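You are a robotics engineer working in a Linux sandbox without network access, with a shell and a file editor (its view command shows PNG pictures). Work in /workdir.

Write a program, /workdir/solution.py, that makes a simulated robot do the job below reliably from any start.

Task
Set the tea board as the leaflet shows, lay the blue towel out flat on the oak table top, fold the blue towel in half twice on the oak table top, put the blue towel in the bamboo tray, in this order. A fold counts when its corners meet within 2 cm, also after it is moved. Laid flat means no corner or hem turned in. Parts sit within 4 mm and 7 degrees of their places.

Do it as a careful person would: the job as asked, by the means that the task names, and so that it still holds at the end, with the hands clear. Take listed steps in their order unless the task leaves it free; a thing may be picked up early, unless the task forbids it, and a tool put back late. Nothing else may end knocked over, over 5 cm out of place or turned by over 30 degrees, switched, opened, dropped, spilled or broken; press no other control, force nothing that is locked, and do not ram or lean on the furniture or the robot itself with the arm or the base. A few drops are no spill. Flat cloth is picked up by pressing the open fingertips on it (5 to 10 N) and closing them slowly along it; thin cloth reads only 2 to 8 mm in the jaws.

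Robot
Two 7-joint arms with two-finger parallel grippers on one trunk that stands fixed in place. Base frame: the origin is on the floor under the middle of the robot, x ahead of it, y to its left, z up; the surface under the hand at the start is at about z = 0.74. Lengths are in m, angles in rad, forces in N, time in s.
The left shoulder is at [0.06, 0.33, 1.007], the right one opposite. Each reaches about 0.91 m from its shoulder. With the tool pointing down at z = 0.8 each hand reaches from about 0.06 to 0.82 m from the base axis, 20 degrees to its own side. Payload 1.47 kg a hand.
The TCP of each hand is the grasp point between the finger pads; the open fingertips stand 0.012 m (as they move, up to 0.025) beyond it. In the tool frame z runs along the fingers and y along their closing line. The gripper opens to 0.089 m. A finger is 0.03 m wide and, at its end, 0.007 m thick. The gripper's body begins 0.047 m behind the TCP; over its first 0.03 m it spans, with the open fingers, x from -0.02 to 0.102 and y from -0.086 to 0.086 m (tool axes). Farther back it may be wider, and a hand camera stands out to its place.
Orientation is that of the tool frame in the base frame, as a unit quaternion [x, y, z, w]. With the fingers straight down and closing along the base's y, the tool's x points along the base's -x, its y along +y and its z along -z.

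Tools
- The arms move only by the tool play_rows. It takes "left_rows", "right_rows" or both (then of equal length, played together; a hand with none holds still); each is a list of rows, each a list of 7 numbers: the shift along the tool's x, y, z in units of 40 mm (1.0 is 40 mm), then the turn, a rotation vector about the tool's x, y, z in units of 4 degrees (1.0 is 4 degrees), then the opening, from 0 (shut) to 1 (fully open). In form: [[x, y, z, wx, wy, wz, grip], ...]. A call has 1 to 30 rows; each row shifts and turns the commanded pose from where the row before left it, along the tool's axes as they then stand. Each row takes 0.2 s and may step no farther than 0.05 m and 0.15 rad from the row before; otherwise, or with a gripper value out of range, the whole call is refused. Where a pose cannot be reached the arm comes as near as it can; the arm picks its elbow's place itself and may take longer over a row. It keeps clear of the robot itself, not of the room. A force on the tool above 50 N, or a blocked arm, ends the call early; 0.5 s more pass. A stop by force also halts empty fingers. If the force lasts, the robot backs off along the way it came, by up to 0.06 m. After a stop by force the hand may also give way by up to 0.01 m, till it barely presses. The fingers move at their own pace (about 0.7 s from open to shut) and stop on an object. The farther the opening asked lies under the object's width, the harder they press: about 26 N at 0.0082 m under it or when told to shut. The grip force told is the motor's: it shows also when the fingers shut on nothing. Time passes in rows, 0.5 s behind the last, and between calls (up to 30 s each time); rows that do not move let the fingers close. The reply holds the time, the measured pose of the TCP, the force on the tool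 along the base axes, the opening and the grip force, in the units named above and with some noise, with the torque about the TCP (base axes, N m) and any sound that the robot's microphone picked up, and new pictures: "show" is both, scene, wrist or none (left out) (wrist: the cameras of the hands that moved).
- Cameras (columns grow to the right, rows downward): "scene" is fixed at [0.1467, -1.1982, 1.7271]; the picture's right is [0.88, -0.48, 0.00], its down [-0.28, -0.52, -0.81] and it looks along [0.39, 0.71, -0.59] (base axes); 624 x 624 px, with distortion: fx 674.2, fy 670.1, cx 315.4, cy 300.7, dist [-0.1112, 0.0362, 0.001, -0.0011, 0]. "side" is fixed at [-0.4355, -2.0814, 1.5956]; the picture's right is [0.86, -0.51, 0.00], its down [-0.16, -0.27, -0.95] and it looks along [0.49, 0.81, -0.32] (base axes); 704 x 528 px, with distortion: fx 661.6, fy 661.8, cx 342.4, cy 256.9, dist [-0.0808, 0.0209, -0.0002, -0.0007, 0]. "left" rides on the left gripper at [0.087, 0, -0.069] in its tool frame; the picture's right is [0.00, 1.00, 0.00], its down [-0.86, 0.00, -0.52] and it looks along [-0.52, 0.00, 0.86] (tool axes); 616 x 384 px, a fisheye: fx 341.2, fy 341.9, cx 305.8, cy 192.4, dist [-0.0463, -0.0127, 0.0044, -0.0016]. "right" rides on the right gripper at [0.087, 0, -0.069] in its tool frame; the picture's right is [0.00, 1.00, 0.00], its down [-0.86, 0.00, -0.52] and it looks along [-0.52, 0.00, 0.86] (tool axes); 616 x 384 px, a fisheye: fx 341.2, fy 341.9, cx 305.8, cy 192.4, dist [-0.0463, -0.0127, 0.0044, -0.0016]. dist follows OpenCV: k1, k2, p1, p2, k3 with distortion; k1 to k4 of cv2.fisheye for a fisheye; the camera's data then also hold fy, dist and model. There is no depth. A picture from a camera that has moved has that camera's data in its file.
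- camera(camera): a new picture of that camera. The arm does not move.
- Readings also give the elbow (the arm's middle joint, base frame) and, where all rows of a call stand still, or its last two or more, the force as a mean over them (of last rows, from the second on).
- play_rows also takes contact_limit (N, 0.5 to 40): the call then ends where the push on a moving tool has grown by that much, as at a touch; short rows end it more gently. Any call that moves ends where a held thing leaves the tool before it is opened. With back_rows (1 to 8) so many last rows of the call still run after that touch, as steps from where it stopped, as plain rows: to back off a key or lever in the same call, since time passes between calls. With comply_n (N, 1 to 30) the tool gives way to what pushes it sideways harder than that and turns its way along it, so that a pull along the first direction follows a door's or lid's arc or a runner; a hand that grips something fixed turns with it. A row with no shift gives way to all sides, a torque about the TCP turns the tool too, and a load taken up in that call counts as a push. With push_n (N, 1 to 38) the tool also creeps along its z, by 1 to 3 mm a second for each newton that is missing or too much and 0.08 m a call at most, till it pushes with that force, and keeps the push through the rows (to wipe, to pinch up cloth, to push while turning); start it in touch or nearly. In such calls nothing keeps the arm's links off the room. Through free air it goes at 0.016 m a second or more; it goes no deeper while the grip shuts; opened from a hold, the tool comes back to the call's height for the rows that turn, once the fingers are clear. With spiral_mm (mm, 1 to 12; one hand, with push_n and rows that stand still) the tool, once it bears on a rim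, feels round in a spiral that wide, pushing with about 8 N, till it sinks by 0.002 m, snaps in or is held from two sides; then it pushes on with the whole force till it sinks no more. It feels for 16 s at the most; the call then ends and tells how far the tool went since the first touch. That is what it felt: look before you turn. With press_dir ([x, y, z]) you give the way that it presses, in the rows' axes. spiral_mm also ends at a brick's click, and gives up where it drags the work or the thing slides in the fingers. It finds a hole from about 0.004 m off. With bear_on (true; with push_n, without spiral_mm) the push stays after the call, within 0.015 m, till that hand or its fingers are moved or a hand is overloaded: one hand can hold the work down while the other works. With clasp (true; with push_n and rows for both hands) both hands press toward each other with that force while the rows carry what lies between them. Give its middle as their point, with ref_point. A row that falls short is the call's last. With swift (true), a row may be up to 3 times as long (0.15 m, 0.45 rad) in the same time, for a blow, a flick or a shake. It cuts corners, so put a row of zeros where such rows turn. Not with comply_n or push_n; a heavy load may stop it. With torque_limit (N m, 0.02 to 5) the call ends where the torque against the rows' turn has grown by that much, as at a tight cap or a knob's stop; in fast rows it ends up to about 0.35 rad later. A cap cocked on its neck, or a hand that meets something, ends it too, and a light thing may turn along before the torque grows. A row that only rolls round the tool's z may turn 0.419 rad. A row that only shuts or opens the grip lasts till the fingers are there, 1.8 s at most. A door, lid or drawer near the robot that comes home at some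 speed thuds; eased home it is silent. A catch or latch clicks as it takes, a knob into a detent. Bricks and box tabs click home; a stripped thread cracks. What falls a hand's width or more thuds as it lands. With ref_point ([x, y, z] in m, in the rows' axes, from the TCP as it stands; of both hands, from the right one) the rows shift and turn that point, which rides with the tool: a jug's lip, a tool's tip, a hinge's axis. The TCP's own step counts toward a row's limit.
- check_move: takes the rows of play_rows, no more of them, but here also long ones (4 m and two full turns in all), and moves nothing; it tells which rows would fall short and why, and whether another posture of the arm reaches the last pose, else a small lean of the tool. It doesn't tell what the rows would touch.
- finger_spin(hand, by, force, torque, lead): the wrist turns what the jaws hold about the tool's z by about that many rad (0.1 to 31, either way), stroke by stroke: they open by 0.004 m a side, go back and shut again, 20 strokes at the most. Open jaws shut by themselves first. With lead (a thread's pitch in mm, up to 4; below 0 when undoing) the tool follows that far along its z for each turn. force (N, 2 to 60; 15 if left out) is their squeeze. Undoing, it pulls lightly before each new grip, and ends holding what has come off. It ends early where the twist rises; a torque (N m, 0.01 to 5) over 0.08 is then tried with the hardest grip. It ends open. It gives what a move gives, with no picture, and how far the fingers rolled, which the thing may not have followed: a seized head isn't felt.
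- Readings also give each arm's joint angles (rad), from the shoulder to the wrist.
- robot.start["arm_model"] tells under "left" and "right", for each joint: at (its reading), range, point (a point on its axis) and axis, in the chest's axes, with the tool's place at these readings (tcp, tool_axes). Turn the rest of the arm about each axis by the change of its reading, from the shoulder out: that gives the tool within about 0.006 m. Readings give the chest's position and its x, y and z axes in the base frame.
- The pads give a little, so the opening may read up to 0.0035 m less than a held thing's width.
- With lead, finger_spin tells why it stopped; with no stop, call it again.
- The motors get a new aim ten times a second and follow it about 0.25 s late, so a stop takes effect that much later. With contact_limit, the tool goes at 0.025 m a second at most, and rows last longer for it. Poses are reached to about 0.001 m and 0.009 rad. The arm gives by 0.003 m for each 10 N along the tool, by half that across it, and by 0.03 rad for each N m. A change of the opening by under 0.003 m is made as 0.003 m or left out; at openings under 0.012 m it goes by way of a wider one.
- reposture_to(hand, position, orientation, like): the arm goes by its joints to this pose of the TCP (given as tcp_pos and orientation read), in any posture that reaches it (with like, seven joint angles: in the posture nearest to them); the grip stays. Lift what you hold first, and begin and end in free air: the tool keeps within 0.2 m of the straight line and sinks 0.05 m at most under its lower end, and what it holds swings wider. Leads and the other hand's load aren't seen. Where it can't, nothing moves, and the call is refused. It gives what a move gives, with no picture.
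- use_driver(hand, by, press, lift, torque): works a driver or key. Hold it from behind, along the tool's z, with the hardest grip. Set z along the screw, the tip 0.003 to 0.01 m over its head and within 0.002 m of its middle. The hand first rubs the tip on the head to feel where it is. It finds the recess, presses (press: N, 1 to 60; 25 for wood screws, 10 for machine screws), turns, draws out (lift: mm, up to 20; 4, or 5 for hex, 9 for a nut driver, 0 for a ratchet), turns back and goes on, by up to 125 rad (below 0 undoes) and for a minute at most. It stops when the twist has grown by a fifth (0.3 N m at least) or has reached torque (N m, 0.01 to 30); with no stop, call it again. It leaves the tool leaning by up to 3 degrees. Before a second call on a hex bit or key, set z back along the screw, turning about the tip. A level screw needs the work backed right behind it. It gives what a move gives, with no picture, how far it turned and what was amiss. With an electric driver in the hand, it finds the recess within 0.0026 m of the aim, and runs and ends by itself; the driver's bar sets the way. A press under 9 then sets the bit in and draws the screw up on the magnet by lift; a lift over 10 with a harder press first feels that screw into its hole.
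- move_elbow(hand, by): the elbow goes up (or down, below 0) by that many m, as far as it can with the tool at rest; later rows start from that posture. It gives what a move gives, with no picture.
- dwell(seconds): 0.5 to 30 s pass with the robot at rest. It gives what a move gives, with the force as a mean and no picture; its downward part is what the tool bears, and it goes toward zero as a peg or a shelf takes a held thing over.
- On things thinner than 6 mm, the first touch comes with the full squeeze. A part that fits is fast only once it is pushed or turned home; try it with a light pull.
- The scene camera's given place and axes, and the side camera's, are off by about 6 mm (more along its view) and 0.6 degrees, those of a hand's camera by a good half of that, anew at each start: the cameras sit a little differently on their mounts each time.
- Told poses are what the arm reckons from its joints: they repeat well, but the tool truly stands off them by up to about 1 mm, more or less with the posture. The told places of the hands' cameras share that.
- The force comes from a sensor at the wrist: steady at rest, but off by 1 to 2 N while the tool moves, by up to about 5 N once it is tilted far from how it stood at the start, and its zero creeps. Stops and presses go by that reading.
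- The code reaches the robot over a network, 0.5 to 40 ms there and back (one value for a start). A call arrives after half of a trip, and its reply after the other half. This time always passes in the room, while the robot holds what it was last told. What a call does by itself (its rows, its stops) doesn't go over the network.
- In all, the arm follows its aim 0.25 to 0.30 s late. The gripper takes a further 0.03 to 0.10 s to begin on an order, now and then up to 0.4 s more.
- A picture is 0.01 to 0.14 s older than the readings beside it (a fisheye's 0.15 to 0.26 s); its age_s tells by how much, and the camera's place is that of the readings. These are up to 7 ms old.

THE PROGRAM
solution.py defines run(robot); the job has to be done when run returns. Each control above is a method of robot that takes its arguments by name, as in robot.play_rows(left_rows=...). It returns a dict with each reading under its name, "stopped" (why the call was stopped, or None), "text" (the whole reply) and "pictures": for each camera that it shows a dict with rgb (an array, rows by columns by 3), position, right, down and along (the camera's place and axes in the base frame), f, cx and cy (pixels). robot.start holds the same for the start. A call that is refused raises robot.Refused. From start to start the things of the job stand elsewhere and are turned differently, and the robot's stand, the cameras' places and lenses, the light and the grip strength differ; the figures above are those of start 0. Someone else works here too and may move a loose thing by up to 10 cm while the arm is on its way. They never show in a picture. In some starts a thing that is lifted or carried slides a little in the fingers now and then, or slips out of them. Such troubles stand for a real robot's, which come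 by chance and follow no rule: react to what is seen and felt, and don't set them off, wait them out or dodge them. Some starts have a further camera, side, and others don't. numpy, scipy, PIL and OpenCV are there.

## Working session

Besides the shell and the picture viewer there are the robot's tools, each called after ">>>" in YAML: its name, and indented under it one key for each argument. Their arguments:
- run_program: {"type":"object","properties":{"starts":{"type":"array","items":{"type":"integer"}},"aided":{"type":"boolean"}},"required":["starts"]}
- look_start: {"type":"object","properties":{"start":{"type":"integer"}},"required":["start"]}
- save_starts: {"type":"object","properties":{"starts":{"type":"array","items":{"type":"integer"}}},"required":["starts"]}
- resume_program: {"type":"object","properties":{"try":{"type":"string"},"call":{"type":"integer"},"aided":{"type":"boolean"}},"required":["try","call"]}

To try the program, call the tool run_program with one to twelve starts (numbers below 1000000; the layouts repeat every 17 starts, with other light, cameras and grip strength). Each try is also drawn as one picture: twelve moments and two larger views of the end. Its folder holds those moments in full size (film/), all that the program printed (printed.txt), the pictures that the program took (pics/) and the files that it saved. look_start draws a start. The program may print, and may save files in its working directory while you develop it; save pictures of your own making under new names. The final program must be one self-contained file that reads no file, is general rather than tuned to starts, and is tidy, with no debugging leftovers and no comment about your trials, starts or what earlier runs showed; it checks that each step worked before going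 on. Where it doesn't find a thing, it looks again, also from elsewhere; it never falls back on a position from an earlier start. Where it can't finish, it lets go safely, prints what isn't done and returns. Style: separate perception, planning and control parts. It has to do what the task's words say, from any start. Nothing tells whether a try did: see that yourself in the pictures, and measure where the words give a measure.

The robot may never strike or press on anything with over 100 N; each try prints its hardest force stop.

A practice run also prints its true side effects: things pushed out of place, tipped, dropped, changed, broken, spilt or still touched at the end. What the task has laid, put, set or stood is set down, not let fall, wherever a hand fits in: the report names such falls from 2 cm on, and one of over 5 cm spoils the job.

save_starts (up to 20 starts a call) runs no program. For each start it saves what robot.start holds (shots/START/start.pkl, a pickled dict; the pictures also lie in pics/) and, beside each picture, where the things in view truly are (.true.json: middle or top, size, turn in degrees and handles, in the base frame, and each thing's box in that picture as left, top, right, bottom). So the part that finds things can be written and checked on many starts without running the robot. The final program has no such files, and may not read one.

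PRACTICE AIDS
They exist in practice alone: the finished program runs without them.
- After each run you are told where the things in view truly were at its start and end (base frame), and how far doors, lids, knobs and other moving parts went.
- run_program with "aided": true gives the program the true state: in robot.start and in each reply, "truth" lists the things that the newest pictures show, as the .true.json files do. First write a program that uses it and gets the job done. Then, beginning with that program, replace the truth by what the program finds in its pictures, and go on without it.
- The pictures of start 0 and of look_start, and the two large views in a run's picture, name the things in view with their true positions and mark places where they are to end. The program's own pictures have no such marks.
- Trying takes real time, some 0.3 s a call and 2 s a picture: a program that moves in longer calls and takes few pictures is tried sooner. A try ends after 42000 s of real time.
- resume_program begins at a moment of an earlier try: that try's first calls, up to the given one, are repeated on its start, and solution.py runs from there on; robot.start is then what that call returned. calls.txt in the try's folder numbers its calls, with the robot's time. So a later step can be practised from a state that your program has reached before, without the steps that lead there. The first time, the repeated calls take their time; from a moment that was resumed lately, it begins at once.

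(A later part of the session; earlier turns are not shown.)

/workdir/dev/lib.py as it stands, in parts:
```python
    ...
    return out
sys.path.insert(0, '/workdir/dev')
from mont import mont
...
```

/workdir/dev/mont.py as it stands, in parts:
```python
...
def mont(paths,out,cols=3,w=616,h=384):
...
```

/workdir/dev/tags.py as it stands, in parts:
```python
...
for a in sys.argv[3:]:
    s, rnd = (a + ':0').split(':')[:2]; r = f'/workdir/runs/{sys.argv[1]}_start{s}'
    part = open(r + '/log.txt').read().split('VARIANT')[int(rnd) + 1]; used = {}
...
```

>>> run_program:
  starts: [620,640,646,664,682,700,718,736,757,778,797,815]
  aided: true

```text
start 620: the program ran to its end; ended at 696 s after 355 calls; force stops 0; side effects: none; picture: runs/029_start620/film.png
truly, at the start (base frame, m): tea board middle [0.548, -0.4, 0.748], turned 90.0 degrees; clay teapot middle [0.337, -0.476, 0.772], turned -87.0 degrees; tea infuser middle [0.294, -0.276, 0.759], turned -92.0 degrees; teapot lid middle [0.437, -0.595, 0.756], turned 72.0 degrees; tea cup middle [0.452, -0.138, 0.76], turned -83.0 degrees; tea cup middle [0.377, -0.126, 0.76], turned -66.0 degrees; tea cup middle [0.299, -0.184, 0.76], turned 99.0 degrees; tea cup middle [0.402, -0.312, 0.76], turned 42.0 degrees; blue towel middle [0.433, 0.002, 0.76], its own corners [[0.466, 0.054, 0.746], [0.467, -0.063, 0.741], [0.454, -0.002, 0.799], [0.426, 0.123, 0.742]], 24% lying open; oak table top top [0.565, -0.09, 0.74], turned -90.0 degrees; cloth tray top [0.38, 0.26, 0.745], turned -90.0 degrees; bamboo tray middle [0.38, 0.26, 0.751], turned -90.0 degrees; tea set leaflet middle [0.748, -0.289, 0.873], turned -91.0 degrees
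truly, at the end (base frame, m): tea board middle [0.547, -0.4, 0.748], turned 90.0 degrees; clay teapot middle [0.549, -0.467, 0.784], turned 91.0 degrees; tea infuser middle [0.549, -0.468, 0.799], turned -92.0 degrees; teapot lid middle [0.549, -0.467, 0.827], turned 72.0 degrees; tea cup middle [0.583, -0.311, 0.772], turned -73.0 degrees; tea cup middle [0.512, -0.377, 0.772], turned -65.0 degrees; tea cup middle [0.511, -0.312, 0.772], turned 98.0 degrees; tea cup middle [0.582, -0.378, 0.772], turned 43.0 degrees; blue towel middle [0.412, -0.043, 0.744], its own corners [[0.317, -0.192, 0.741], [0.299, 0.084, 0.742], [0.518, 0.108, 0.741], [0.552, -0.182, 0.748]], 84% lying open; oak table top top [0.565, -0.09, 0.74], turned -90.0 degrees; cloth tray top [0.38, 0.26, 0.745], turned -90.0 degrees; bamboo tray middle [0.38, 0.26, 0.751], turned -90.0 degrees

start 640: the program ran to its end; ended at 676 s after 319 calls; force stops 0; side effects: none; picture: runs/029_start640/film.png
truly, at the start (base frame, m): tea board middle [0.5, -0.287, 0.748], turned 97.0 degrees; clay teapot middle [0.281, -0.516, 0.772], turned 70.0 degrees; tea infuser middle [0.239, -0.334, 0.759], turned 85.0 degrees; teapot lid middle [0.354, -0.351, 0.756], turned -90.0 degrees; tea cup middle [0.261, -0.15, 0.76], turned 12.0 degrees; tea cup middle [0.337, -0.133, 0.76], turned -168.0 degrees; tea cup middle [0.262, -0.248, 0.76], turned -119.0 degrees; tea cup middle [0.34, -0.213, 0.76], turned -102.0 degrees; blue towel middle [0.436, 0.038, 0.759], its own corners [[0.464, 0.083, 0.744], [0.454, -0.038, 0.741], [0.412, 0.01, 0.745], [0.437, 0.153, 0.741]], 26% lying open; oak table top top [0.515, -0.04, 0.74], turned -90.0 degrees; cloth tray top [0.33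, 0.31, 0.745], turned -90.0 degrees; bamboo tray middle [0.33, 0.31, 0.751], turned -90.0 degrees; tea set leaflet middle [0.715, -0.278, 0.873], turned -90.0 degrees
truly, at the end (base frame, m): tea board middle [0.5, -0.287, 0.748], turned 97.0 degrees; clay teapot middle [0.509, -0.354, 0.784], turned 97.0 degrees; tea infuser middle [0.51, -0.354, 0.799], turned 85.0 degrees; teapot lid middle [0.51, -0.355, 0.827], turned -90.0 degrees; tea cup middle [0.452, -0.204, 0.772], turned 12.0 degrees; tea cup middle [0.524, -0.195, 0.772], turned -167.0 degrees; tea cup middle [0.461, -0.27, 0.772], turned -119.0 degrees; tea cup middle [0.532, -0.261, 0.772], turned -103.0 degrees; blue towel middle [0.35, -0.009, 0.748], its own corners [[0.29, 0.153, 0.756], [0.303, -0.105, 0.741], [0.351, -0.011, 0.741], [0.518, 0.004, 0.741]], 53% lying open; oak table top top [0.515, -0.04, 0.74], turned -90.0 degrees; cloth tray top [0.328, 0.317, 0.745], turned -92.0 degrees; bamboo tray middle [0.328, 0.317, 0.751], turned -92.0 degrees

start 646: the program ran to its end; ended at 678 s after 333 calls; force stops 0; side effects: none; picture: runs/029_start646/film.png
truly, at the start (base frame, m): tea board middle [0.66, -0.407, 0.748], turned -89.0 degrees; clay teapot middle [0.502, -0.495, 0.772], turned 179.0 degrees; tea infuser middle [0.403, -0.421, 0.759], turned -100.0 degrees; teapot lid middle [0.495, -0.362, 0.756], turned -91.0 degrees; tea cup middle [0.496, -0.182, 0.76], turned 107.0 degrees; tea cup middle [0.408, -0.296, 0.76], turned 3.0 degrees; tea cup middle [0.609, -0.19, 0.76], turned 135.0 degrees; tea cup middle [0.499, -0.28, 0.76], turned -60.0 degrees; blue towel middle [0.584, -0.027, 0.759], its own corners [[0.627, 0.016, 0.748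], [0.61, -0.097, 0.741], [0.575, -0.031, 0.787], [0.605, 0.104, 0.741]], 29% lying open; oak table top top [0.665, -0.09, 0.74], turned -90.0 degrees; cloth tray top [0.48, 0.26, 0.745], turned -90.0 degrees; bamboo tray middle [0.48, 0.26, 0.751], turned -90.0 degrees
truly, at the end (base frame, m): tea board middle [0.711, -0.367, 0.748], turned -90.0 degrees; clay teapot middle [0.71, -0.298, 0.784], turned -94.0 degrees; tea infuser middle [0.71, -0.298, 0.799], turned -103.0 degrees; teapot lid middle [0.71, -0.298, 0.827], turned -91.0 degrees; tea cup middle [0.675, -0.39, 0.772], turned 107.0 degrees; tea cup middle [0.675, -0.456, 0.772], turned 3.0 degrees; tea cup middle [0.748, -0.455, 0.772], turned 135.0 degrees; tea cup middle [0.747, -0.388, 0.772], turned -60.0 degrees; blue towel middle [0.431, -0.044, 0.753], its own corners [[0.496, -0.029, 0.741], [0.512, -0.014, 0.744], [0.436, -0.086, 0.741], [0.462, -0.085, 0.742]], 24% lying open; oak table top top [0.665, -0.09, 0.74], turned -90.0 degrees; cloth tray top [0.48, 0.26, 0.745], turned -90.0 degrees; bamboo tray middle [0.48, 0.26, 0.751], turned -90.0 degrees

start 664: the program ran to its end; ended at 161 s after 88 calls; force stops 0; side effects: none; picture: runs/029_start664/film.png
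truly, at the start (base frame, m): tea board middle [0.586, -0.259, 0.748], turned -88.0 degrees; clay teapot middle [0.46, -0.466, 0.772], turned 97.0 degrees; tea infuser middle [0.346, -0.331, 0.759], turned -95.0 degrees; teapot lid middle [0.444, -0.339, 0.756], turned -156.0 degrees; tea cup middle [0.362, -0.011, 0.76], turned 138.0 degrees; tea cup middle [0.393, -0.112, 0.76], turned -116.0 degrees; tea cup middle [0.362, -0.211, 0.76], turned 48.0 degrees; tea cup middle [0.447, -0.191, 0.76], turned -73.0 degrees; blue towel middle [0.537, 0.049, 0.759], its own corners [[0.562, 0.103, 0.744], [0.569, -0.014, 0.741], [0.537, 0.038, 0.794], [0.508, 0.179, 0.741]], 26% lying open; oak table top top [0.615, -0.04, 0.74], turned -90.0 degrees; cloth tray top [0.43, 0.31, 0.745], turned -90.0 degrees; bamboo tray middle [0.43, 0.31, 0.751], turned -90.0 degrees
truly, at the end (base frame, m): tea board middle [0.586, -0.259, 0.748], turned -88.0 degrees; clay teapot middle [0.583, -0.191, 0.784], turned -90.0 degrees; tea infuser middle [0.585, -0.191, 0.799], turned -95.0 degrees; teapot lid middle [0.493, -0.23, 0.763], turned -172.0 degrees; tea cup middle [0.362, -0.011, 0.76], turned 138.0 degrees; tea cup middle [0.393, -0.112, 0.76], turned -116.0 degrees; tea cup middle [0.362, -0.211, 0.76], turned 48.0 degrees; tea cup middle [0.447, -0.191, 0.76], turned -73.0 degrees; blue towel middle [0.537, 0.049, 0.759], its own corners [[0.562, 0.103, 0.744], [0.569, -0.014, 0.741], [0.537, 0.038, 0.794], [0.508, 0.179, 0.741]], 26% lying open; oak table top top [0.615, -0.04, 0.74], turned -90.0 degrees; cloth tray top [0.43, 0.31, 0.745], turned -90.0 degrees; bamboo tray middle [0.43, 0.31, 0.751], turned -90.0 degrees

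start 682: the program ran to its end; ended at 702 s after 367 calls; force stops 0; side effects: none; picture: runs/029_start682/film.png
truly, at the start (base frame, m): tea board middle [0.482, -0.299, 0.748], turned -89.0 degrees; clay teapot middle [0.297, -0.469, 0.772], turned -54.0 degrees; tea infuser middle [0.273, -0.253, 0.759], turned -122.0 degrees; teapot lid middle [0.305, -0.344, 0.756], turned -88.0 degrees; tea cup middle [0.198, -0.107, 0.76], turned -62.0 degrees; tea cup middle [0.443, -0.119, 0.76], turned 63.0 degrees; tea cup middle [0.278, -0.062, 0.76], turned 103.0 degrees; tea cup middle [0.342, -0.154, 0.76], turned -90.0 degrees; blue towel middle [0.38, 0.051, 0.759], its own corners [[0.415, 0.106, 0.749], [0.419, -0.016, 0.741], [0.364, -0.002, 0.757], [0.368, 0.187, 0.741]], 29% lying open; oak table top top [0.515, -0.04, 0.74], turned -90.0 degrees; cloth tray top [0.33, 0.31, 0.745], turned -90.0 degrees; bamboo tray middle [0.33, 0.31, 0.751], turned -90.0 degrees; tea set leaflet middle [0.707, -0.315, 0.873], turned -94.0 degrees
truly, at the end (base frame, m): tea board middle [0.482, -0.299, 0.748], turned -89.0 degrees; clay teapot middle [0.479, -0.23, 0.784], turned -90.0 degrees; tea infuser middle [0.481, -0.229, 0.799], turned -125.0 degrees; teapot lid middle [0.481, -0.229, 0.827], turned -89.0 degrees; tea cup middle [0.447, -0.322, 0.772], turned -91.0 degrees; tea cup middle [0.519, -0.386, 0.772], turned 62.0 degrees; tea cup middle [0.447, -0.387, 0.772], turned 103.0 degrees; tea cup middle [0.519, -0.321, 0.772], turned -90.0 degrees; blue towel middle [0.466, 0.005, 0.742], its own corners [[0.326, -0.149, 0.741], [0.323, 0.141, 0.752], [0.556, 0.156, 0.741], [0.607, -0.12, 0.746]], 93% lying open; oak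 table top top [0.515, -0.04, 0.74], turned -90.0 degrees; cloth tray top [0.33, 0.31, 0.745], turned -90.0 degrees; tea set leaflet middle [0.707, -0.315, 0.873], turned -94.0 degrees; bamboo tray middle [0.33, 0.31, 0.751], turned -90.0 degrees

start 700: the program ran to its end; ended at 557 s after 293 calls; force stops 0; side effects: none; picture: runs/029_start700/film.png
truly, at the start (base frame, m): tea board middle [0.496, -0.085, 0.748], turned -96.0 degrees; clay teapot middle [0.285, -0.304, 0.772], turned 166.0 degrees; tea infuser middle [0.239, -0.102, 0.759], turned -87.0 degrees; teapot lid middle [0.353, -0.17, 0.756], turned -90.0 degrees; tea cup middle [0.267, 0.137, 0.76], turned 170.0 degrees; tea cup middle [0.346, 0.078, 0.76], turned -9.0 degrees; tea cup middle [0.355, -0.008, 0.76], turned -114.0 degrees; tea cup middle [0.318, -0.087, 0.76], turned 75.0 degrees; blue towel middle [0.343, 0.173, 0.758], its own corners [[0.382, 0.219, 0.743], [0.368, 0.099, 0.741], [0.351, 0.193, 0.782], [0.334, 0.307, 0.741]], 24% lying open; oak table top top [0.515, 0.11, 0.74], turned -90.0 degrees; cloth tray top [0.33, 0.46, 0.745], turned -90.0 degrees; tea set leaflet middle [0.703, -0.134, 0.873], turned -90.0 degrees; bamboo tray middle [0.33, 0.46, 0.751], turned -90.0 degrees
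truly, at the end (base frame, m): tea board middle [0.496, -0.085, 0.748], turned -96.0 degrees; clay teapot middle [0.503, -0.017, 0.784], turned -96.0 degrees; tea infuser middle [0.504, -0.017, 0.799], turned -82.0 degrees; teapot lid middle [0.504, -0.017, 0.827], turned -90.0 degrees; tea cup middle [0.45, -0.169, 0.772], turned 90.0 degrees; tea cup middle [0.457, -0.104, 0.772], turned 82.0 degrees; tea cup middle [0.528, -0.11, 0.772], turned -113.0 degrees; tea cup middle [0.523, -0.175, 0.772], turned 75.0 degrees; blue towel middle [0.337, 0.47, 0.749], its own corners [[0.255, 0.406, 0.746], [0.291, 0.388, 0.746], [0.284, 0.389, 0.747], [0.285, 0.396, 0.75]], 28% lying open; oak table top top [0.515, 0.11, 0.74], turned -90.0 degrees; cloth tray top [0.33, 0.463, 0.745], turned -90.0 degrees; bamboo tray middle [0.33, 0.463, 0.751], turned -90.0 degrees

start 718: the program ran to its end; ended at 623 s after 307 calls; force stops 0; side effects: none; picture: runs/029_start718/film.png
truly, at the start (base frame, m): tea board middle [0.55, -0.218, 0.748], turned -85.0 degrees; clay teapot middle [0.38, -0.404, 0.772], turned -16.0 degrees; tea infuser middle [0.306, -0.269, 0.759], turned -91.0 degrees; teapot lid middle [0.391, -0.273, 0.756], turned -101.0 degrees; tea cup middle [0.282, -0.054, 0.76], turned -82.0 degrees; tea cup middle [0.386, -0.04, 0.76], turned 117.0 degrees; tea cup middle [0.307, -0.181, 0.76], turned -143.0 degrees; tea cup middle [0.391, -0.184, 0.76], turned -125.0 degrees; blue towel middle [0.441, 0.11, 0.759], its own corners [[0.48, 0.161, 0.741], [0.463, 0.041, 0.741], [0.437, 0.127, 0.787], [0.421, 0.226, 0.741]], 26% lying open; oak table top top [0.565, 0.01, 0.74], turned -90.0 degrees; cloth tray top [0.38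, 0.36, 0.745], turned -90.0 degrees; bamboo tray middle [0.38, 0.36, 0.751], turned -90.0 degrees
truly, at the end (base frame, m): tea board middle [0.55, -0.218, 0.748], turned -85.0 degrees; clay teapot middle [0.542, -0.15, 0.784], turned -85.0 degrees; tea infuser middle [0.543, -0.151, 0.799], turned -94.0 degrees; teapot lid middle [0.543, -0.151, 0.827], turned -101.0 degrees; tea cup middle [0.516, -0.244, 0.772], turned -92.0 degrees; tea cup middle [0.588, -0.236, 0.772], turned 116.0 degrees; tea cup middle [0.522, -0.309, 0.772], turned -143.0 degrees; tea cup middle [0.594, -0.303, 0.772], turned -125.0 degrees; blue towel middle [0.409, 0.063, 0.743], its own corners [[0.264, 0.215, 0.744], [0.338, -0.057, 0.744], [0.544, -0.092, 0.756], [0.551, 0.189, 0.752]], 91% lying open; oak table top top [0.565, 0.01, 0.74], turned -90.0 degrees; cloth tray top [0.38, 0.36, 0.745], turned -90.0 degrees; bamboo tray middle [0.38, 0.36, 0.751], turned -90.0 degrees

start 736: the program ran to its end; ended at 614 s after 349 calls; force stops 0; side effects: none; picture: runs/029_start736/film.png
truly, at the start (base frame, m): tea board middle [0.508, -0.208, 0.748], turned -89.0 degrees; clay teapot middle [0.331, -0.415, 0.772], turned -112.0 degrees; tea infuser middle [0.248, -0.252, 0.759], turned -52.0 degrees; teapot lid middle [0.305, -0.147, 0.756], turned 81.0 degrees; tea cup middle [0.213, -0.045, 0.76], turned 28.0 degrees; tea cup middle [0.328, -0.036, 0.76], turned -83.0 degrees; tea cup middle [0.35, -0.261, 0.76], turned -89.0 degrees; tea cup middle [0.427, -0.02, 0.76], turned -134.0 degrees; blue towel middle [0.429, 0.145, 0.757], its own corners [[0.466, 0.195, 0.745], [0.459, 0.071, 0.741], [0.282, 0.133, 0.741], [0.445, 0.274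, 0.741]], 34% lying open; oak table top top [0.515, 0.06, 0.74], turned -90.0 degrees; cloth tray top [0.33, 0.41, 0.745], turned -90.0 degrees; bamboo tray middle [0.33, 0.41, 0.751], turned -90.0 degrees; tea set leaflet middle [0.714, -0.14, 0.873], turned -89.0 degrees
truly, at the end (base frame, m): tea board middle [0.508, -0.208, 0.748], turned -89.0 degrees; clay teapot middle [0.507, -0.141, 0.784], turned -89.0 degrees; tea infuser middle [0.508, -0.141, 0.799], turned -53.0 degrees; teapot lid middle [0.508, -0.141, 0.827], turned 81.0 degrees; tea cup middle [0.473, -0.231, 0.772], turned -1.0 degrees; tea cup middle [0.473, -0.298, 0.772], turned -83.0 degrees; tea cup middle [0.545, -0.297, 0.772], turned -88.0 degrees; tea cup middle [0.546, -0.23, 0.772], turned -135.0 degrees; blue towel middle [0.461, 0.092, 0.742], its own corners [[0.32, 0.241, 0.744], [0.61, 0.221, 0.746], [0.605, -0.052, 0.741], [0.342, -0.021, 0.742]], 96% lying open; oak table top top [0.515, 0.06, 0.74], turned -90.0 degrees; cloth tray top [0.33, 0.41, 0.745], turned -90.0 degrees; tea set leaflet middle [0.716, -0.14, 0.873], turned -89.0 degrees; bamboo tray middle [0.33, 0.41, 0.751], turned -90.0 degrees

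start 757: the program ran to its end; ended at 701 s after 373 calls; force stops 0; side effects: none; picture: runs/029_start757/film.png
truly, at the start (base frame, m): tea board middle [0.527, -0.21, 0.748], turned 91.0 degrees; clay teapot middle [0.302, -0.382, 0.772], turned -122.0 degrees; tea infuser middle [0.276, -0.227, 0.759], turned -69.0 degrees; teapot lid middle [0.371, -0.246, 0.756], turned 93.0 degrees; tea cup middle [0.48, 0.006, 0.76], turned 49.0 degrees; tea cup middle [0.397, -0.083, 0.76], turned -171.0 degrees; tea cup middle [0.317, 0.069, 0.76], turned -101.0 degrees; tea cup middle [0.318, -0.096, 0.76], turned 136.0 degrees; blue towel middle [0.421, 0.157, 0.758], its own corners [[0.467, 0.205, 0.741], [0.452, 0.084, 0.741], [0.404, 0.15, 0.781], [0.41, 0.29, 0.741]], 28% lying open; oak table top top [0.565, 0.06, 0.74], turned -90.0 degrees; cloth tray top [0.38, 0.41, 0.745], turned -90.0 degrees; bamboo tray middle [0.38, 0.41, 0.751], turned -90.0 degrees
truly, at the end (base frame, m): tea board middle [0.527, -0.21, 0.748], turned 91.0 degrees; clay teapot middle [0.527, -0.277, 0.784], turned 90.0 degrees; tea infuser middle [0.528, -0.276, 0.799], turned -66.0 degrees; teapot lid middle [0.528, -0.276, 0.827], turned 92.0 degrees; tea cup middle [0.562, -0.121, 0.772], turned 49.0 degrees; tea cup middle [0.562, -0.187, 0.772], turned -172.0 degrees; tea cup middle [0.49, -0.123, 0.772], turned -100.0 degrees; tea cup middle [0.491, -0.188, 0.772], turned 136.0 degrees; blue towel middle [0.313, 0.137, 0.747], its own corners [[0.352, 0.288, 0.757], [0.391, 0.129, 0.743], [0.258, -0.029, 0.743], [0.417, 0.074, 0.754]], 40% lying open; oak table top top [0.565, 0.06, 0.74], turned -90.0 degrees; cloth tray top [0.379, 0.416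, 0.745], turned -92.0 degrees; bamboo tray middle [0.379, 0.416, 0.751], turned -92.0 degrees

start 778: the program ran to its end; ended at 666 s after 344 calls; force stops 0; side effects: none; picture: runs/029_start778/film.png
truly, at the start (base frame, m): tea board middle [0.636, -0.327, 0.748], turned -90.0 degrees; clay teapot middle [0.44, -0.492, 0.772], turned 136.0 degrees; tea infuser middle [0.401, -0.34, 0.759], turned -84.0 degrees; teapot lid middle [0.501, -0.28, 0.756], turned -84.0 degrees; tea cup middle [0.411, -0.169, 0.76], turned 63.0 degrees; tea cup middle [0.561, -0.086, 0.76], turned 121.0 degrees; tea cup middle [0.364, -0.246, 0.76], turned -100.0 degrees; tea cup middle [0.489, -0.197, 0.76], turned -83.0 degrees; blue towel middle [0.542, 0.053, 0.757], its own corners [[0.578, 0.115, 0.745], [0.584, -0.014, 0.741], [0.414, -0.001, 0.741], [0.52, 0.179, 0.741]], 31% lying open; oak table top top [0.665, -0.04, 0.74], turned -90.0 degrees; cloth tray top [0.48, 0.31, 0.745], turned -90.0 degrees; bamboo tray middle [0.48, 0.31, 0.751], turned -90.0 degrees; tea set leaflet middle [0.833, -0.277, 0.873], turned -92.0 degrees
truly, at the end (base frame, m): tea board middle [0.635, -0.327, 0.748], turned -90.0 degrees; clay teapot middle [0.636, -0.26, 0.784], turned -90.0 degrees; tea infuser middle [0.637, -0.26, 0.799], turned -87.0 degrees; teapot lid middle [0.637, -0.26, 0.827], turned -85.0 degrees; tea cup middle [0.6, -0.415, 0.772], turned 65.0 degrees; tea cup middle [0.671, -0.415, 0.772], turned 121.0 degrees; tea cup middle [0.6, -0.35, 0.772], turned -100.0 degrees; tea cup middle [0.671, -0.35, 0.772], turned -82.0 degrees; blue towel middle [0.493, -0.039, 0.751], its own corners [[0.559, 0.129, 0.741], [0.544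, -0.053, 0.741], [0.397, -0.204, 0.741], [0.457, 0.042, 0.752]], 44% lying open; oak table top top [0.665, -0.04, 0.74], turned -90.0 degrees; cloth tray top [0.48, 0.31, 0.745], turned -90.0 degrees; tea set leaflet middle [0.833, -0.277, 0.873], turned -92.0 degrees

start 797: the program ran to its end; ended at 693 s after 361 calls; force stops 0; side effects: none; picture: runs/029_start797/film.png
truly, at the start (base frame, m): tea board middle [0.592, -0.279, 0.748], turned -88.0 degrees; clay teapot middle [0.395, -0.436, 0.772], turned 129.0 degrees; tea infuser middle [0.325, -0.276, 0.759], turned 35.0 degrees; teapot lid middle [0.358, -0.023, 0.756], turned 6.0 degrees; tea cup middle [0.341, -0.115, 0.76], turned -56.0 degrees; tea cup middle [0.59, -0.079, 0.76], turned 81.0 degrees; tea cup middle [0.413, -0.254, 0.76], turned -78.0 degrees; tea cup middle [0.45, -0.08, 0.76], turned 1.0 degrees; blue towel middle [0.551, 0.09, 0.758], its own corners [[0.573, 0.152, 0.746], [0.592, 0.028, 0.741], [0.542, 0.055, 0.744], [0.515, 0.208, 0.741]], 27% lying open; oak table top top [0.615, 0.01, 0.74], turned -90.0 degrees; cloth tray top [0.43, 0.36, 0.745], turned -90.0 degrees; bamboo tray middle [0.43, 0.36, 0.751], turned -90.0 degrees
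truly, at the end (base frame, m): tea board middle [0.592, -0.279, 0.748], turned -88.0 degrees; clay teapot middle [0.589, -0.211, 0.784], turned -89.0 degrees; tea infuser middle [0.589, -0.212, 0.799], turned 34.0 degrees; teapot lid middle [0.589, -0.212, 0.827], turned 6.0 degrees; tea cup middle [0.557, -0.303, 0.772], turned -66.0 degrees; tea cup middle [0.629, -0.3, 0.772], turned 81.0 degrees; tea cup middle [0.631, -0.366, 0.772], turned -78.0 degrees; tea cup middle [0.559, -0.367, 0.772], turned 2.0 degrees; blue towel middle [0.678, 0.061, 0.75], its own corners [[0.661, -0.119, 0.76], [0.714, 0.12, 0.744], [0.638, 0.244, 0.741], [0.626, 0.02, 0.746]], 28% lying open; oak table top top [0.615, 0.01, 0.74], turned -90.0 degrees; tea set leaflet middle [0.829, -0.268, 0.873], turned -90.0 degrees; bamboo tray middle [0.43, 0.36, 0.751], turned -90.0 degrees

start 815: the program ran to its end; ended at 728 s after 366 calls; force stops 0; side effects: none; picture: runs/029_start815/film.png
truly, at the start (base frame, m): tea board middle [0.601, -0.299, 0.748], turned -91.0 degrees; clay teapot middle [0.429, -0.442, 0.772], turned -179.0 degrees; tea infuser middle [0.359, -0.297, 0.759], turned -109.0 degrees; teapot lid middle [0.455, -0.211, 0.756], turned 17.0 degrees; tea cup middle [0.366, -0.148, 0.76], turned -59.0 degrees; tea cup middle [0.488, -0.098, 0.76], turned -105.0 degrees; tea cup middle [0.454, -0.314, 0.76], turned -105.0 degrees; tea cup middle [0.351, 0.048, 0.76], turned -32.0 degrees; blue towel middle [0.533, 0.026, 0.759], its own corners [[0.552, 0.078, 0.741], [0.563, -0.041, 0.741], [0.552, -0.003, 0.798], [0.514, 0.154, 0.741]], 24% lying open; oak table top top [0.615, -0.04, 0.74], turned -90.0 degrees; cloth tray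 top [0.43, 0.31, 0.745], turned -90.0 degrees; bamboo tray middle [0.43, 0.31, 0.751], turned -90.0 degrees; tea set leaflet middle [0.814, -0.295, 0.873], turned -94.0 degrees
truly, at the end (base frame, m): tea board middle [0.601, -0.299, 0.748], turned -91.0 degrees; clay teapot middle [0.602, -0.232, 0.784], turned -92.0 degrees; tea infuser middle [0.603, -0.232, 0.799], turned -113.0 degrees; teapot lid middle [0.604, -0.232, 0.827], turned 18.0 degrees; tea cup middle [0.566, -0.321, 0.772], turned -58.0 degrees; tea cup middle [0.636, -0.387, 0.772], turned -105.0 degrees; tea cup middle [0.636, -0.321, 0.772], turned -105.0 degrees; tea cup middle [0.563, -0.387, 0.772], turned -32.0 degrees; blue towel middle [0.438, -0.031, 0.75], its own corners [[0.496, 0.005, 0.75], [0.352, -0.17, 0.748], [0.482, -0.054, 0.741], [0.484, 0.138, 0.741]], 53% lying open; oak table top top [0.615, -0.04, 0.74], turned -90.0 degrees; cloth tray top [0.43, 0.31, 0.745], turned -90.0 degrees; tea set leaflet middle [0.814, -0.295, 0.873], turned -94.0 degrees
```

```bash
cd /workdir; python3 dev/sum.py 029 | cut -c1-900; grep -h -E "RESULT|FAILED" runs/029_start664/log.txt; cat runs/029_start664/log.txt | tail -22
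```

```text
== 620 [134 a.23] 1 [146 a.25] 2 [163 a.33] 2 [179 a.36] 2 [195 a.71] 2 [217 a.70] 2 [236 a.99 O g20 r14] 2 [259 a.91 g18 r13] 2 [283 a.95 O g23 r16] s [296 a.89 g13 r11] 2 [319 a.89 g9 r10] 2 [338 a.90 g9 r6] 2
== 640 [110 a.25] 1 [124 a.29] 1 [137 a.34] 2 [156 a.39] 2 [171 a.54] 2 [186 a.92 g11 r9] 2 [207 a.93 g14 r11] 2 [232 a.93 g6 r7] 2 HANGFAIL [253 a.56] 2 HANGFAIL [267 a.35] 1 [282 a.38] 2 [302 a.50] 2
== 646 [140 a.29] 1 [152 a.49] 2 [167 a.47] 2 [182 a.93 g11 r9] 2 [208 a.91 g4 r4] 2 [232 a1.01 F g5 r4] 2 [254 a.50] 
   <FOLD1 True 6.4> 1 [274 a.27] 
   <FOLD2 False 38.3> 1 [287 a.23] 1 [299 a.23] 1 [311 a.21] 1 [323 a.24] 1
== 664 
== 682 [118 a.28] 1 [130 a.65] 2 HANGFAIL [146 a.35] 2 [164 a.58] 1 [176 a.50] 2 [194 a.60] 2 [213 a.91 g6 r27] 2 [239 a.95 g6 r34] 2 HANGFAIL [260 a.57] 2 [275 a.91 g3 r4] 2 [296 a.95 g9 r13] 2 [315 a.92 g6 r5] 1 HANGFAIL [328 a.91 g6 r4] 2 [350 a.92 g10 r7] 2
== 700 [111 a.24] 1 [123 a.48] 2 [139 a.63] 2 [164 a.92 g16 r22] 2 [196 a.97 O g12 r15] 2 [218 a.92 g8 r15] 2 [246 a1.00 F g7 r5] 2 [263 a.50] 
   <FOLD1 True 17.8> 1 [283 a.28] 
   <FOLD2 True 42.4> [293 a.28] 
   <STOWED False 40.2>
== 718 [109 a.26] 1 HANGFAIL [119 a.28] 1 [133 a.31] 1 HANGFAIL [143 a.31] 1 [157 a.28] 2 [175 a.29] 1 [189 a.33] 2 [204 a.31] 1 [217 a.42] 2 [233 a.56] 2 [248 a.90 g34 r26] 2 [267 a.92 g24 r17] 2 [290 a.90 g14 r10] 2
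== 736 [110 a.32] 1 [122 a.39] 2 LAYFAIL [144 a.31] 2 [159 a.50] 2 LAYFAIL [210 a.56] 2 [225 a.83] 2 [248 a.74] 2 [267 a.69] 2 [294 a.67] 1 [311 a.65] 2 [332 a.71] 2
== 757 [115 a.27] 1 [129 a.52] 2 [144 a.61] 2 [163 a.94 g19 r15] 2 [186 a.91 g6 r7] 2 [210 a.94 g7 r11] 2 [231 a.96 g5 r9] 2 [250 a.95 g7 r9] 2 [270 a.98 g6 r6] 2 [289 a.94 g6 r15] 2 [308 a.95 g5 r9] 2 [327 a.92 g6 r13] 1 [342 a.47] 2 [360 a.44] 2
== 778 [109 a.30] 1 [121 a.38] 2 [136 a.40] 2 [152 a.59] 2 [168 a.70] 2 [189 a.85] 2 [208 a.73] 2 [229 a.85] 2 [250 a.91 g16 r12] 2 [272 a.84] 2 [291 a.90 g26 r17] 2 HANGFAIL [313 a.60] 2 [332 a.77] 1
== 797 [121 a.26] 1 [134 a.57] 2 [151 a.59] 2 [168 a.92 g19 r18] 2 [195 a.87 g19 r13] 2 [214 a.87 g20 r13] 2 [233 a.83] 2 [252 a.77] 2 [274 a.62] 1 [288 a.57] 2 HANGFAIL [302 a.36] 2 [319 a.31] 1 HANGFAIL [331 a.30] 2 [348 a.30] 2
== 815 [109 a.22] 1 [121 a.38] 2 [142 a.84] 2 [161 a.98 O g14 r13] 2 [189 a.97 g14 r18] 2 [212 a.94 g15 r30] 2 [237 a.93 g8 r7] 2 [256 a.96 g13 r30] 2 [278 a.92 g15 r16] 2 [297 a1.00 O g16 r15] 2 [318 a.91 g17 r11] 2 [339 a.97 O g24 r17] s [347 a.99 O g19 r13] s [354 a1.00 O g16 r11] 1
FAILED Unfinished('the lid is not in its place')
   lower: ended [-0.4  0.6  0.5]
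   board 1.4 0.74
   seated: teapot [-0.2 -0.2  0. ] 0.92
   board 1.1 0.74
   lower: ended [ 0.1  0.1 -0.7]
   board 0.4 0.77
   seated: infuser [0.1 0.1 0. ] 0.83
   board 1.8 0.92
   board 2.0 0.98
   board 2.0 0.92
   board 2.0 0.98
   board 1.1 0.91
   board 1.5 0.98
   board 2.1 0.92
   board 1.4 0.97
   board 0.6 0.9
   board 1.6 0.96
   board 1.6 0.92
   board 1.2 0.98

FAILED Unfinished('the lid is not in its place')
real 464.3957061767578
```

```bash
cd /workdir; python3 dev/states.py 029 620 640 682 718
```

```text
(no output)
```

View /tmp/a.png

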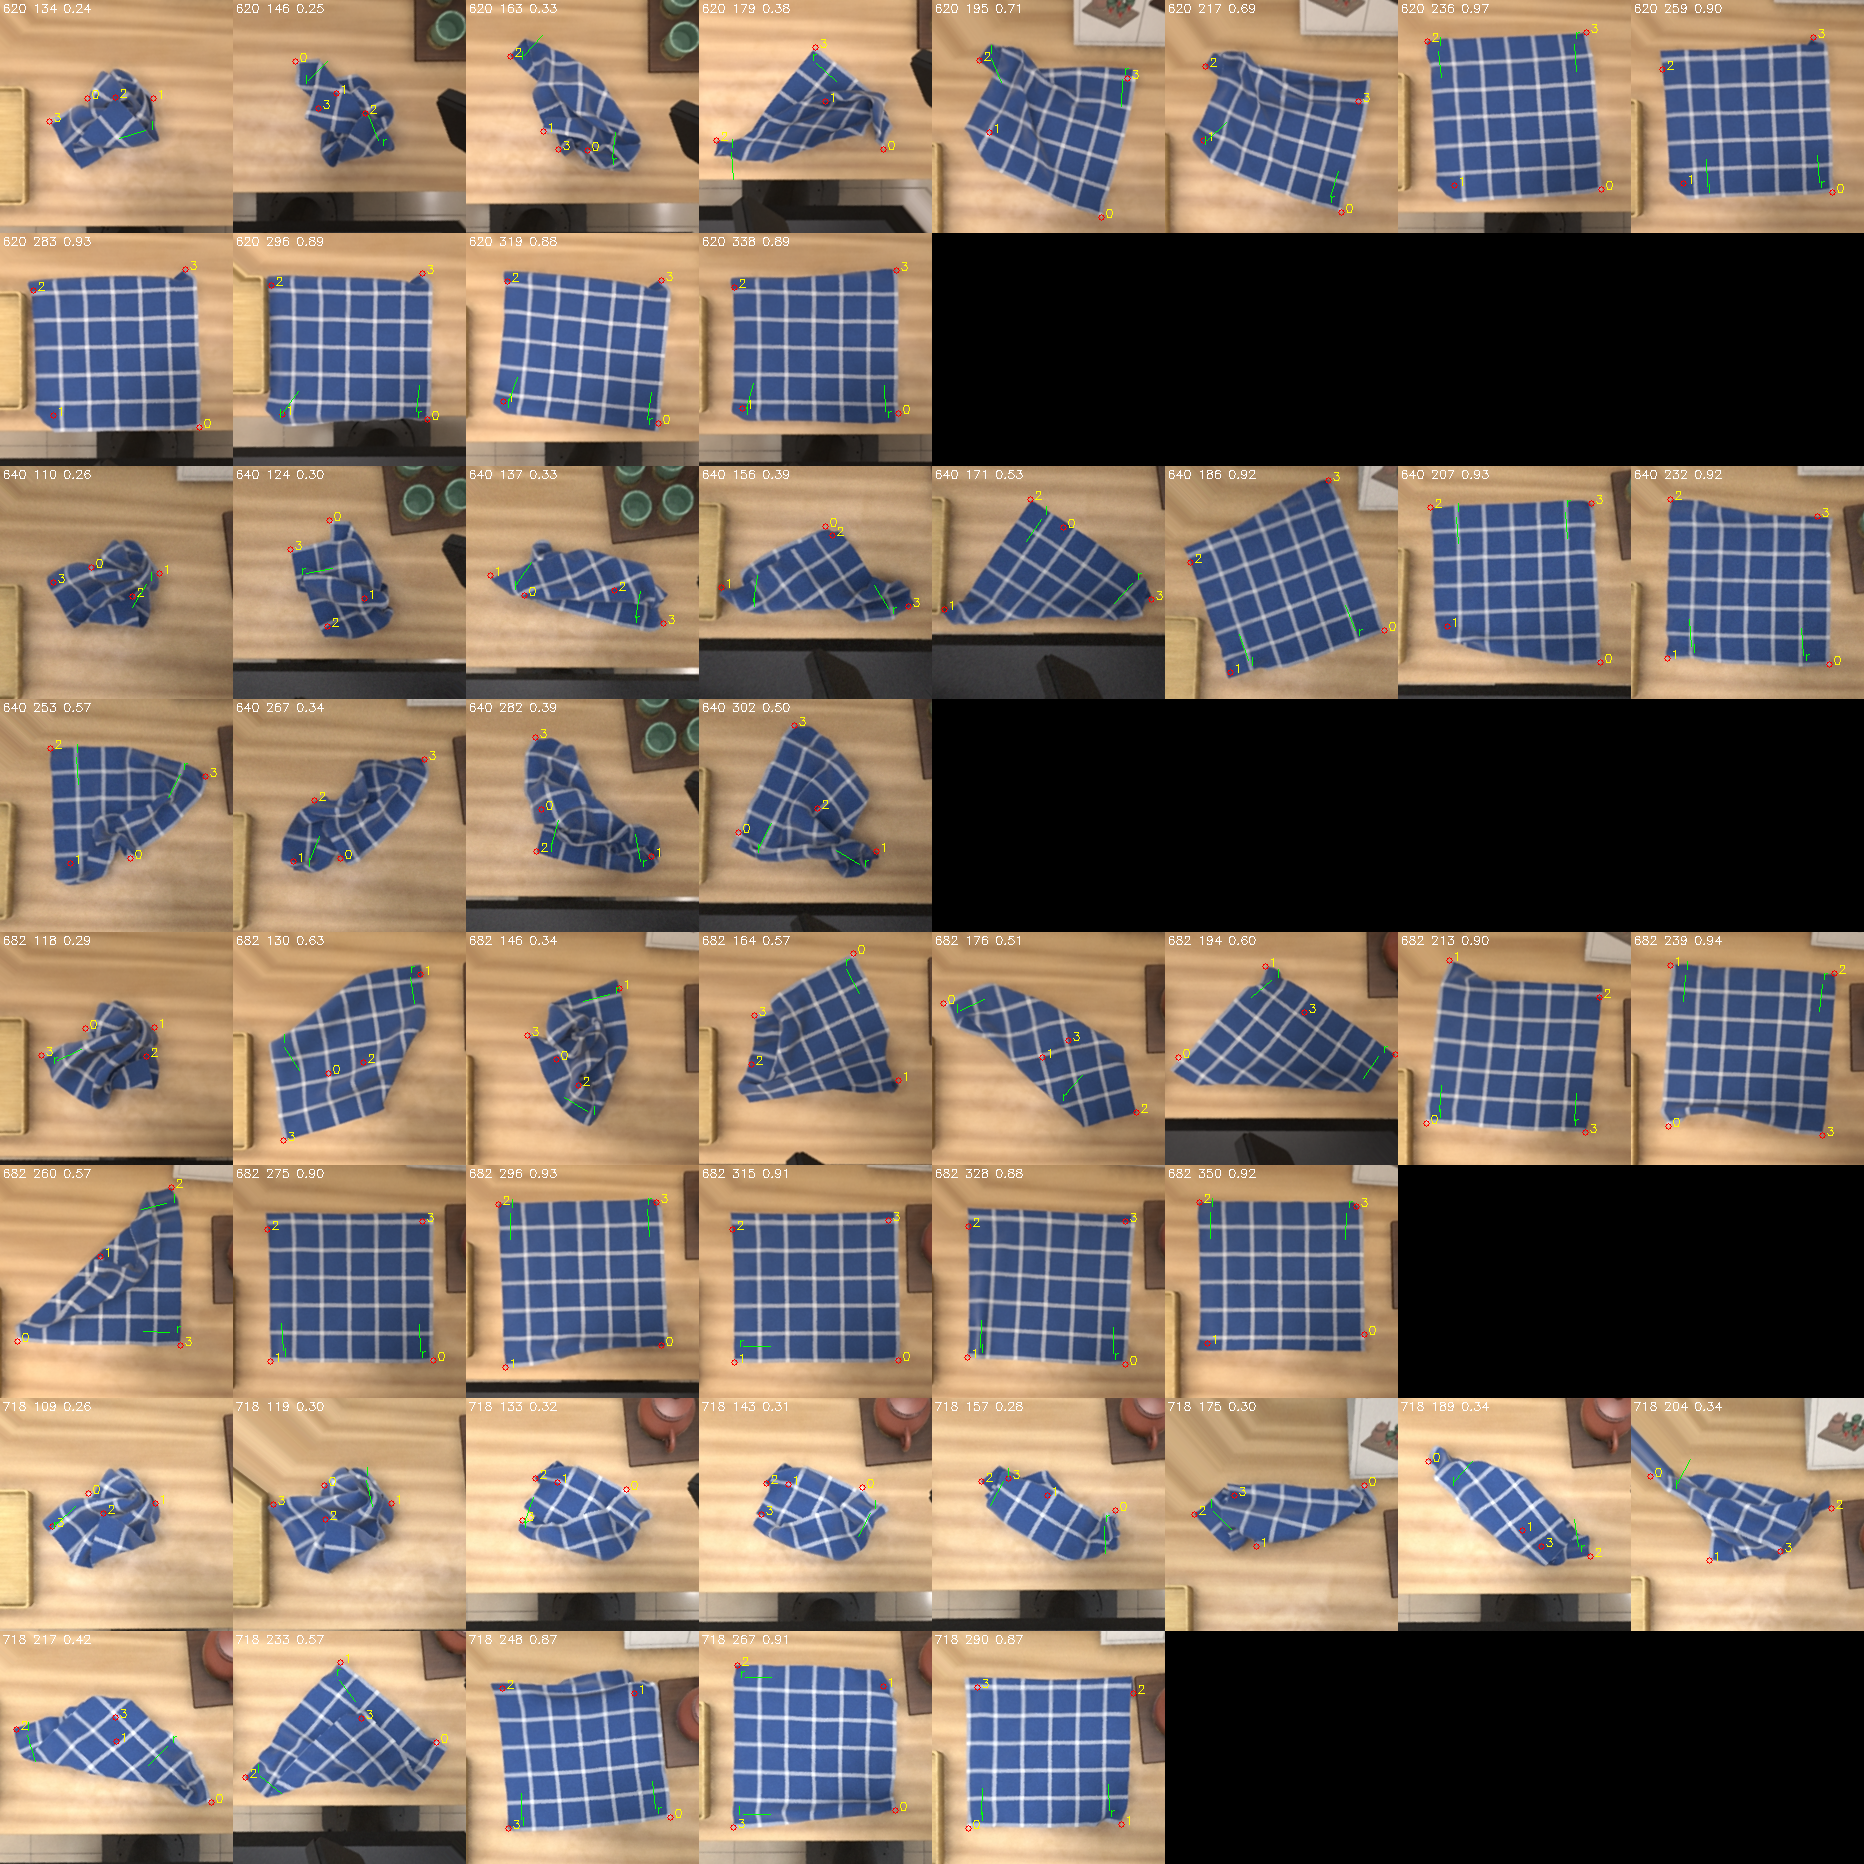

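```bash
cd /workdir; cat > dev/lays.py <<'E'
"""lays.py RUN start:lay ... : snaps of one lay per row (pinched r/l, laid r/l, corner x2)"""
import sys, os, cv2, numpy as np
sys.path.insert(0, '/workdir/dev'); from mont import mont
ims = []; n = int(os.environ.get('COLS', 6))
for a in sys.argv[2:]:
    s, k = a.split(':'); r = f'/workdir/runs/{sys.argv[1]}_start{s}'
    part = open(r + '/log.txt').read().split('LAY %s ' % k)[1].split('\nLAY ')[0]
    F = [l.split()[1:4] for l in part.split('\n') if l.startswith('   SNAP s')][:n]
    for t, f, op in F:
        im = cv2.imread(r + '/' + f); im = im[90:384, 130:486] if 'corner' not in t else im[40:334, 130:486]
        im = (255 * (im / 255.) ** 0.7).astype(np.uint8)
        cv2.putText(im, '%s %s %s %s' % (a, t, f[-6:-4], op), (3, 13), 0, .45, (0, 255, 255), 1); ims.append(im)
    ims += [np.zeros((294, 356, 3), np.uint8)] * (n - len(F))
mont(ims, '/tmp/a.png', n, 320, 264)
E
for s in 640 646 682 757; do echo == $s; grep -E "^LAY|pinch |draw_flat|LOOK|lay_down" runs/029_start$s/log.txt | awk '/^LAY/{printf "\n%s %s %s ", $1,$2,$4} /pinch/{printf "%s %s ", $4,$6} /lay_down/{printf "laid(top %s) ", $6} /LOOK/{printf "area %s ", $9; for(i=1;i<=NF;i++) if($i=="top") printf "top %s %s %s %s %s", $(i+1), $(i+3),$(i+5),$(i+7),$(i+9)}' | tail -9; echo; done; python3 dev/lays.py 029 640:6 640:7 646:4 646:5 757:4 757:5
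```

```text
== 640
LAY 4 0.0 0.0029, 0.0075} laid(top 0.777) area 0.54 top 0.772 256 248 280 203
LAY 5 0.45 0.0023, 0.0023} laid(top 0.769) area 0.92 top 0.759 287 210 285 281
LAY 6 0.0 0.0023, 0.002} laid(top 0.768) area 0.93 top 0.759 282 217 287 281
LAY 7 0.45 0.0023, 0.0023} laid(top 0.770) area 0.93 top 0.757 291 287 268 265
LAY 8 0.0 0.0023, 0.0075} area 0.56 top 0.783 107 210 283 196
LAY 9 0.45 0.0085, 0.0029} area 0.35 top 0.790 85 116 205 230
LAY 10 0.0 0.0085} 273 laid(top 0.785) area 0.38 top 0.785 216 208 206 131
LAY 11 0.45 0.0068, 0.0029} laid(top 0.779) area 0.50 top 0.775 250 130 156 216
LAY 12 0.0 0.004, 0.002} laid(top 0.773) 
== 646
LAY 2 0.45 0.0068, 0.0023} laid(top 0.774) area 0.47 top 0.768 99 178 215 276
LAY 3 0.0 0.0016, 0.0075} laid(top 0.766) area 0.93 top 0.763 269 295 297 228
LAY 4 0.45 0.0023, 0.0023} laid(top 0.769) area 0.91 top 0.748 238 298 239 295
LAY 5 0.0 0.0023, 0.0023} laid(top 0.768) area 1.01 top 0.749 287 298 296 2920.0023, 0.0023} laid(top 0.768) area 0.50 top 0.766 4 299 6 2950.0075} 259 laid(top 0.776) area 0.27 top 0.790 4 35 29 9
LAY 6 0.45 0.0073} 279 laid(top 0.779) area 0.23 top 0.771 43 79 60 28
LAY 7 0.0 0.0083} 292 laid(top 0.773) area 0.23 top 0.768 27 56 22 14
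LAY 8 0.45 0.0109} 304 laid(top 0.780) area 0.21 top 0.773 15 30 15 22
LAY 9 0.0 0.0036} 316 laid(top 0.783) area 0.24 top 0.769 18 96 39 42
LAY 10 0.45 0.0065} 328 laid(top 0.784) 
== 682
LAY 6 0.0 0.0024, 0.0071} laid(top 0.768) area 0.91 top 0.760 293 276 245 287
LAY 7 0.45 0.0024, 0.0024} laid(top 0.768) area 0.95 top 0.761 288 291 289 277
LAY 8 0.0 0.0071, 0.0024} area 0.57 top 0.775 214 178 283 293
LAY 9 0.45 0.0024, 0.0024} laid(top 0.768) area 0.91 top 0.748 292 238 281 253
LAY 10 0.0 0.0024, 0.0024} laid(top 0.769) area 0.95 top 0.764 282 293 283 255
LAY 11 0.45 0.0024, 0.0024} laid(top 0.767) area 0.92 top 0.750 292 239 283 254
LAY 12 0.0 0.0069} 320 area 0.91 top 0.756 284 237 282 258
LAY 13 0.45 0.006, 0.0024} laid(top 0.766) area 0.92 top 0.753 282 254 283 229
LAY 14 0.0 0.0024, 0.0024} laid(top 0.769) 
== 757
LAY 6 0.0 0.0064, 0.0043} laid(top 0.768) area 0.96 top 0.757 235 291 295 293
LAY 7 0.45 0.0023, 0.0023} laid(top 0.770) area 0.95 top 0.759 296 292 236 294
LAY 8 0.0 0.0023, 0.0023} laid(top 0.768) area 0.98 top 0.762 249 285 296 294
LAY 9 0.45 0.0023, 0.0023} laid(top 0.767) area 0.94 top 0.758 292 293 237 287
LAY 10 0.0 0.0023, 0.0049} laid(top 0.769) area 0.95 top 0.759 238 291 296 290
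LAY 11 0.45 0.0023, 0.0023} laid(top 0.767) area 0.92 top 0.759 295 290 224 288
LAY 12 0.0 0.0023} 332 laid(top 0.767) area 0.47 top 0.765 231 177 192 212
LAY 13 0.45 0.0029, 0.0029} laid(top 0.786) area 0.44 top 0.773 146 247 237 111
LAY 14 0.0 0.0052, 0.0032} laid(top 0.779) 
```

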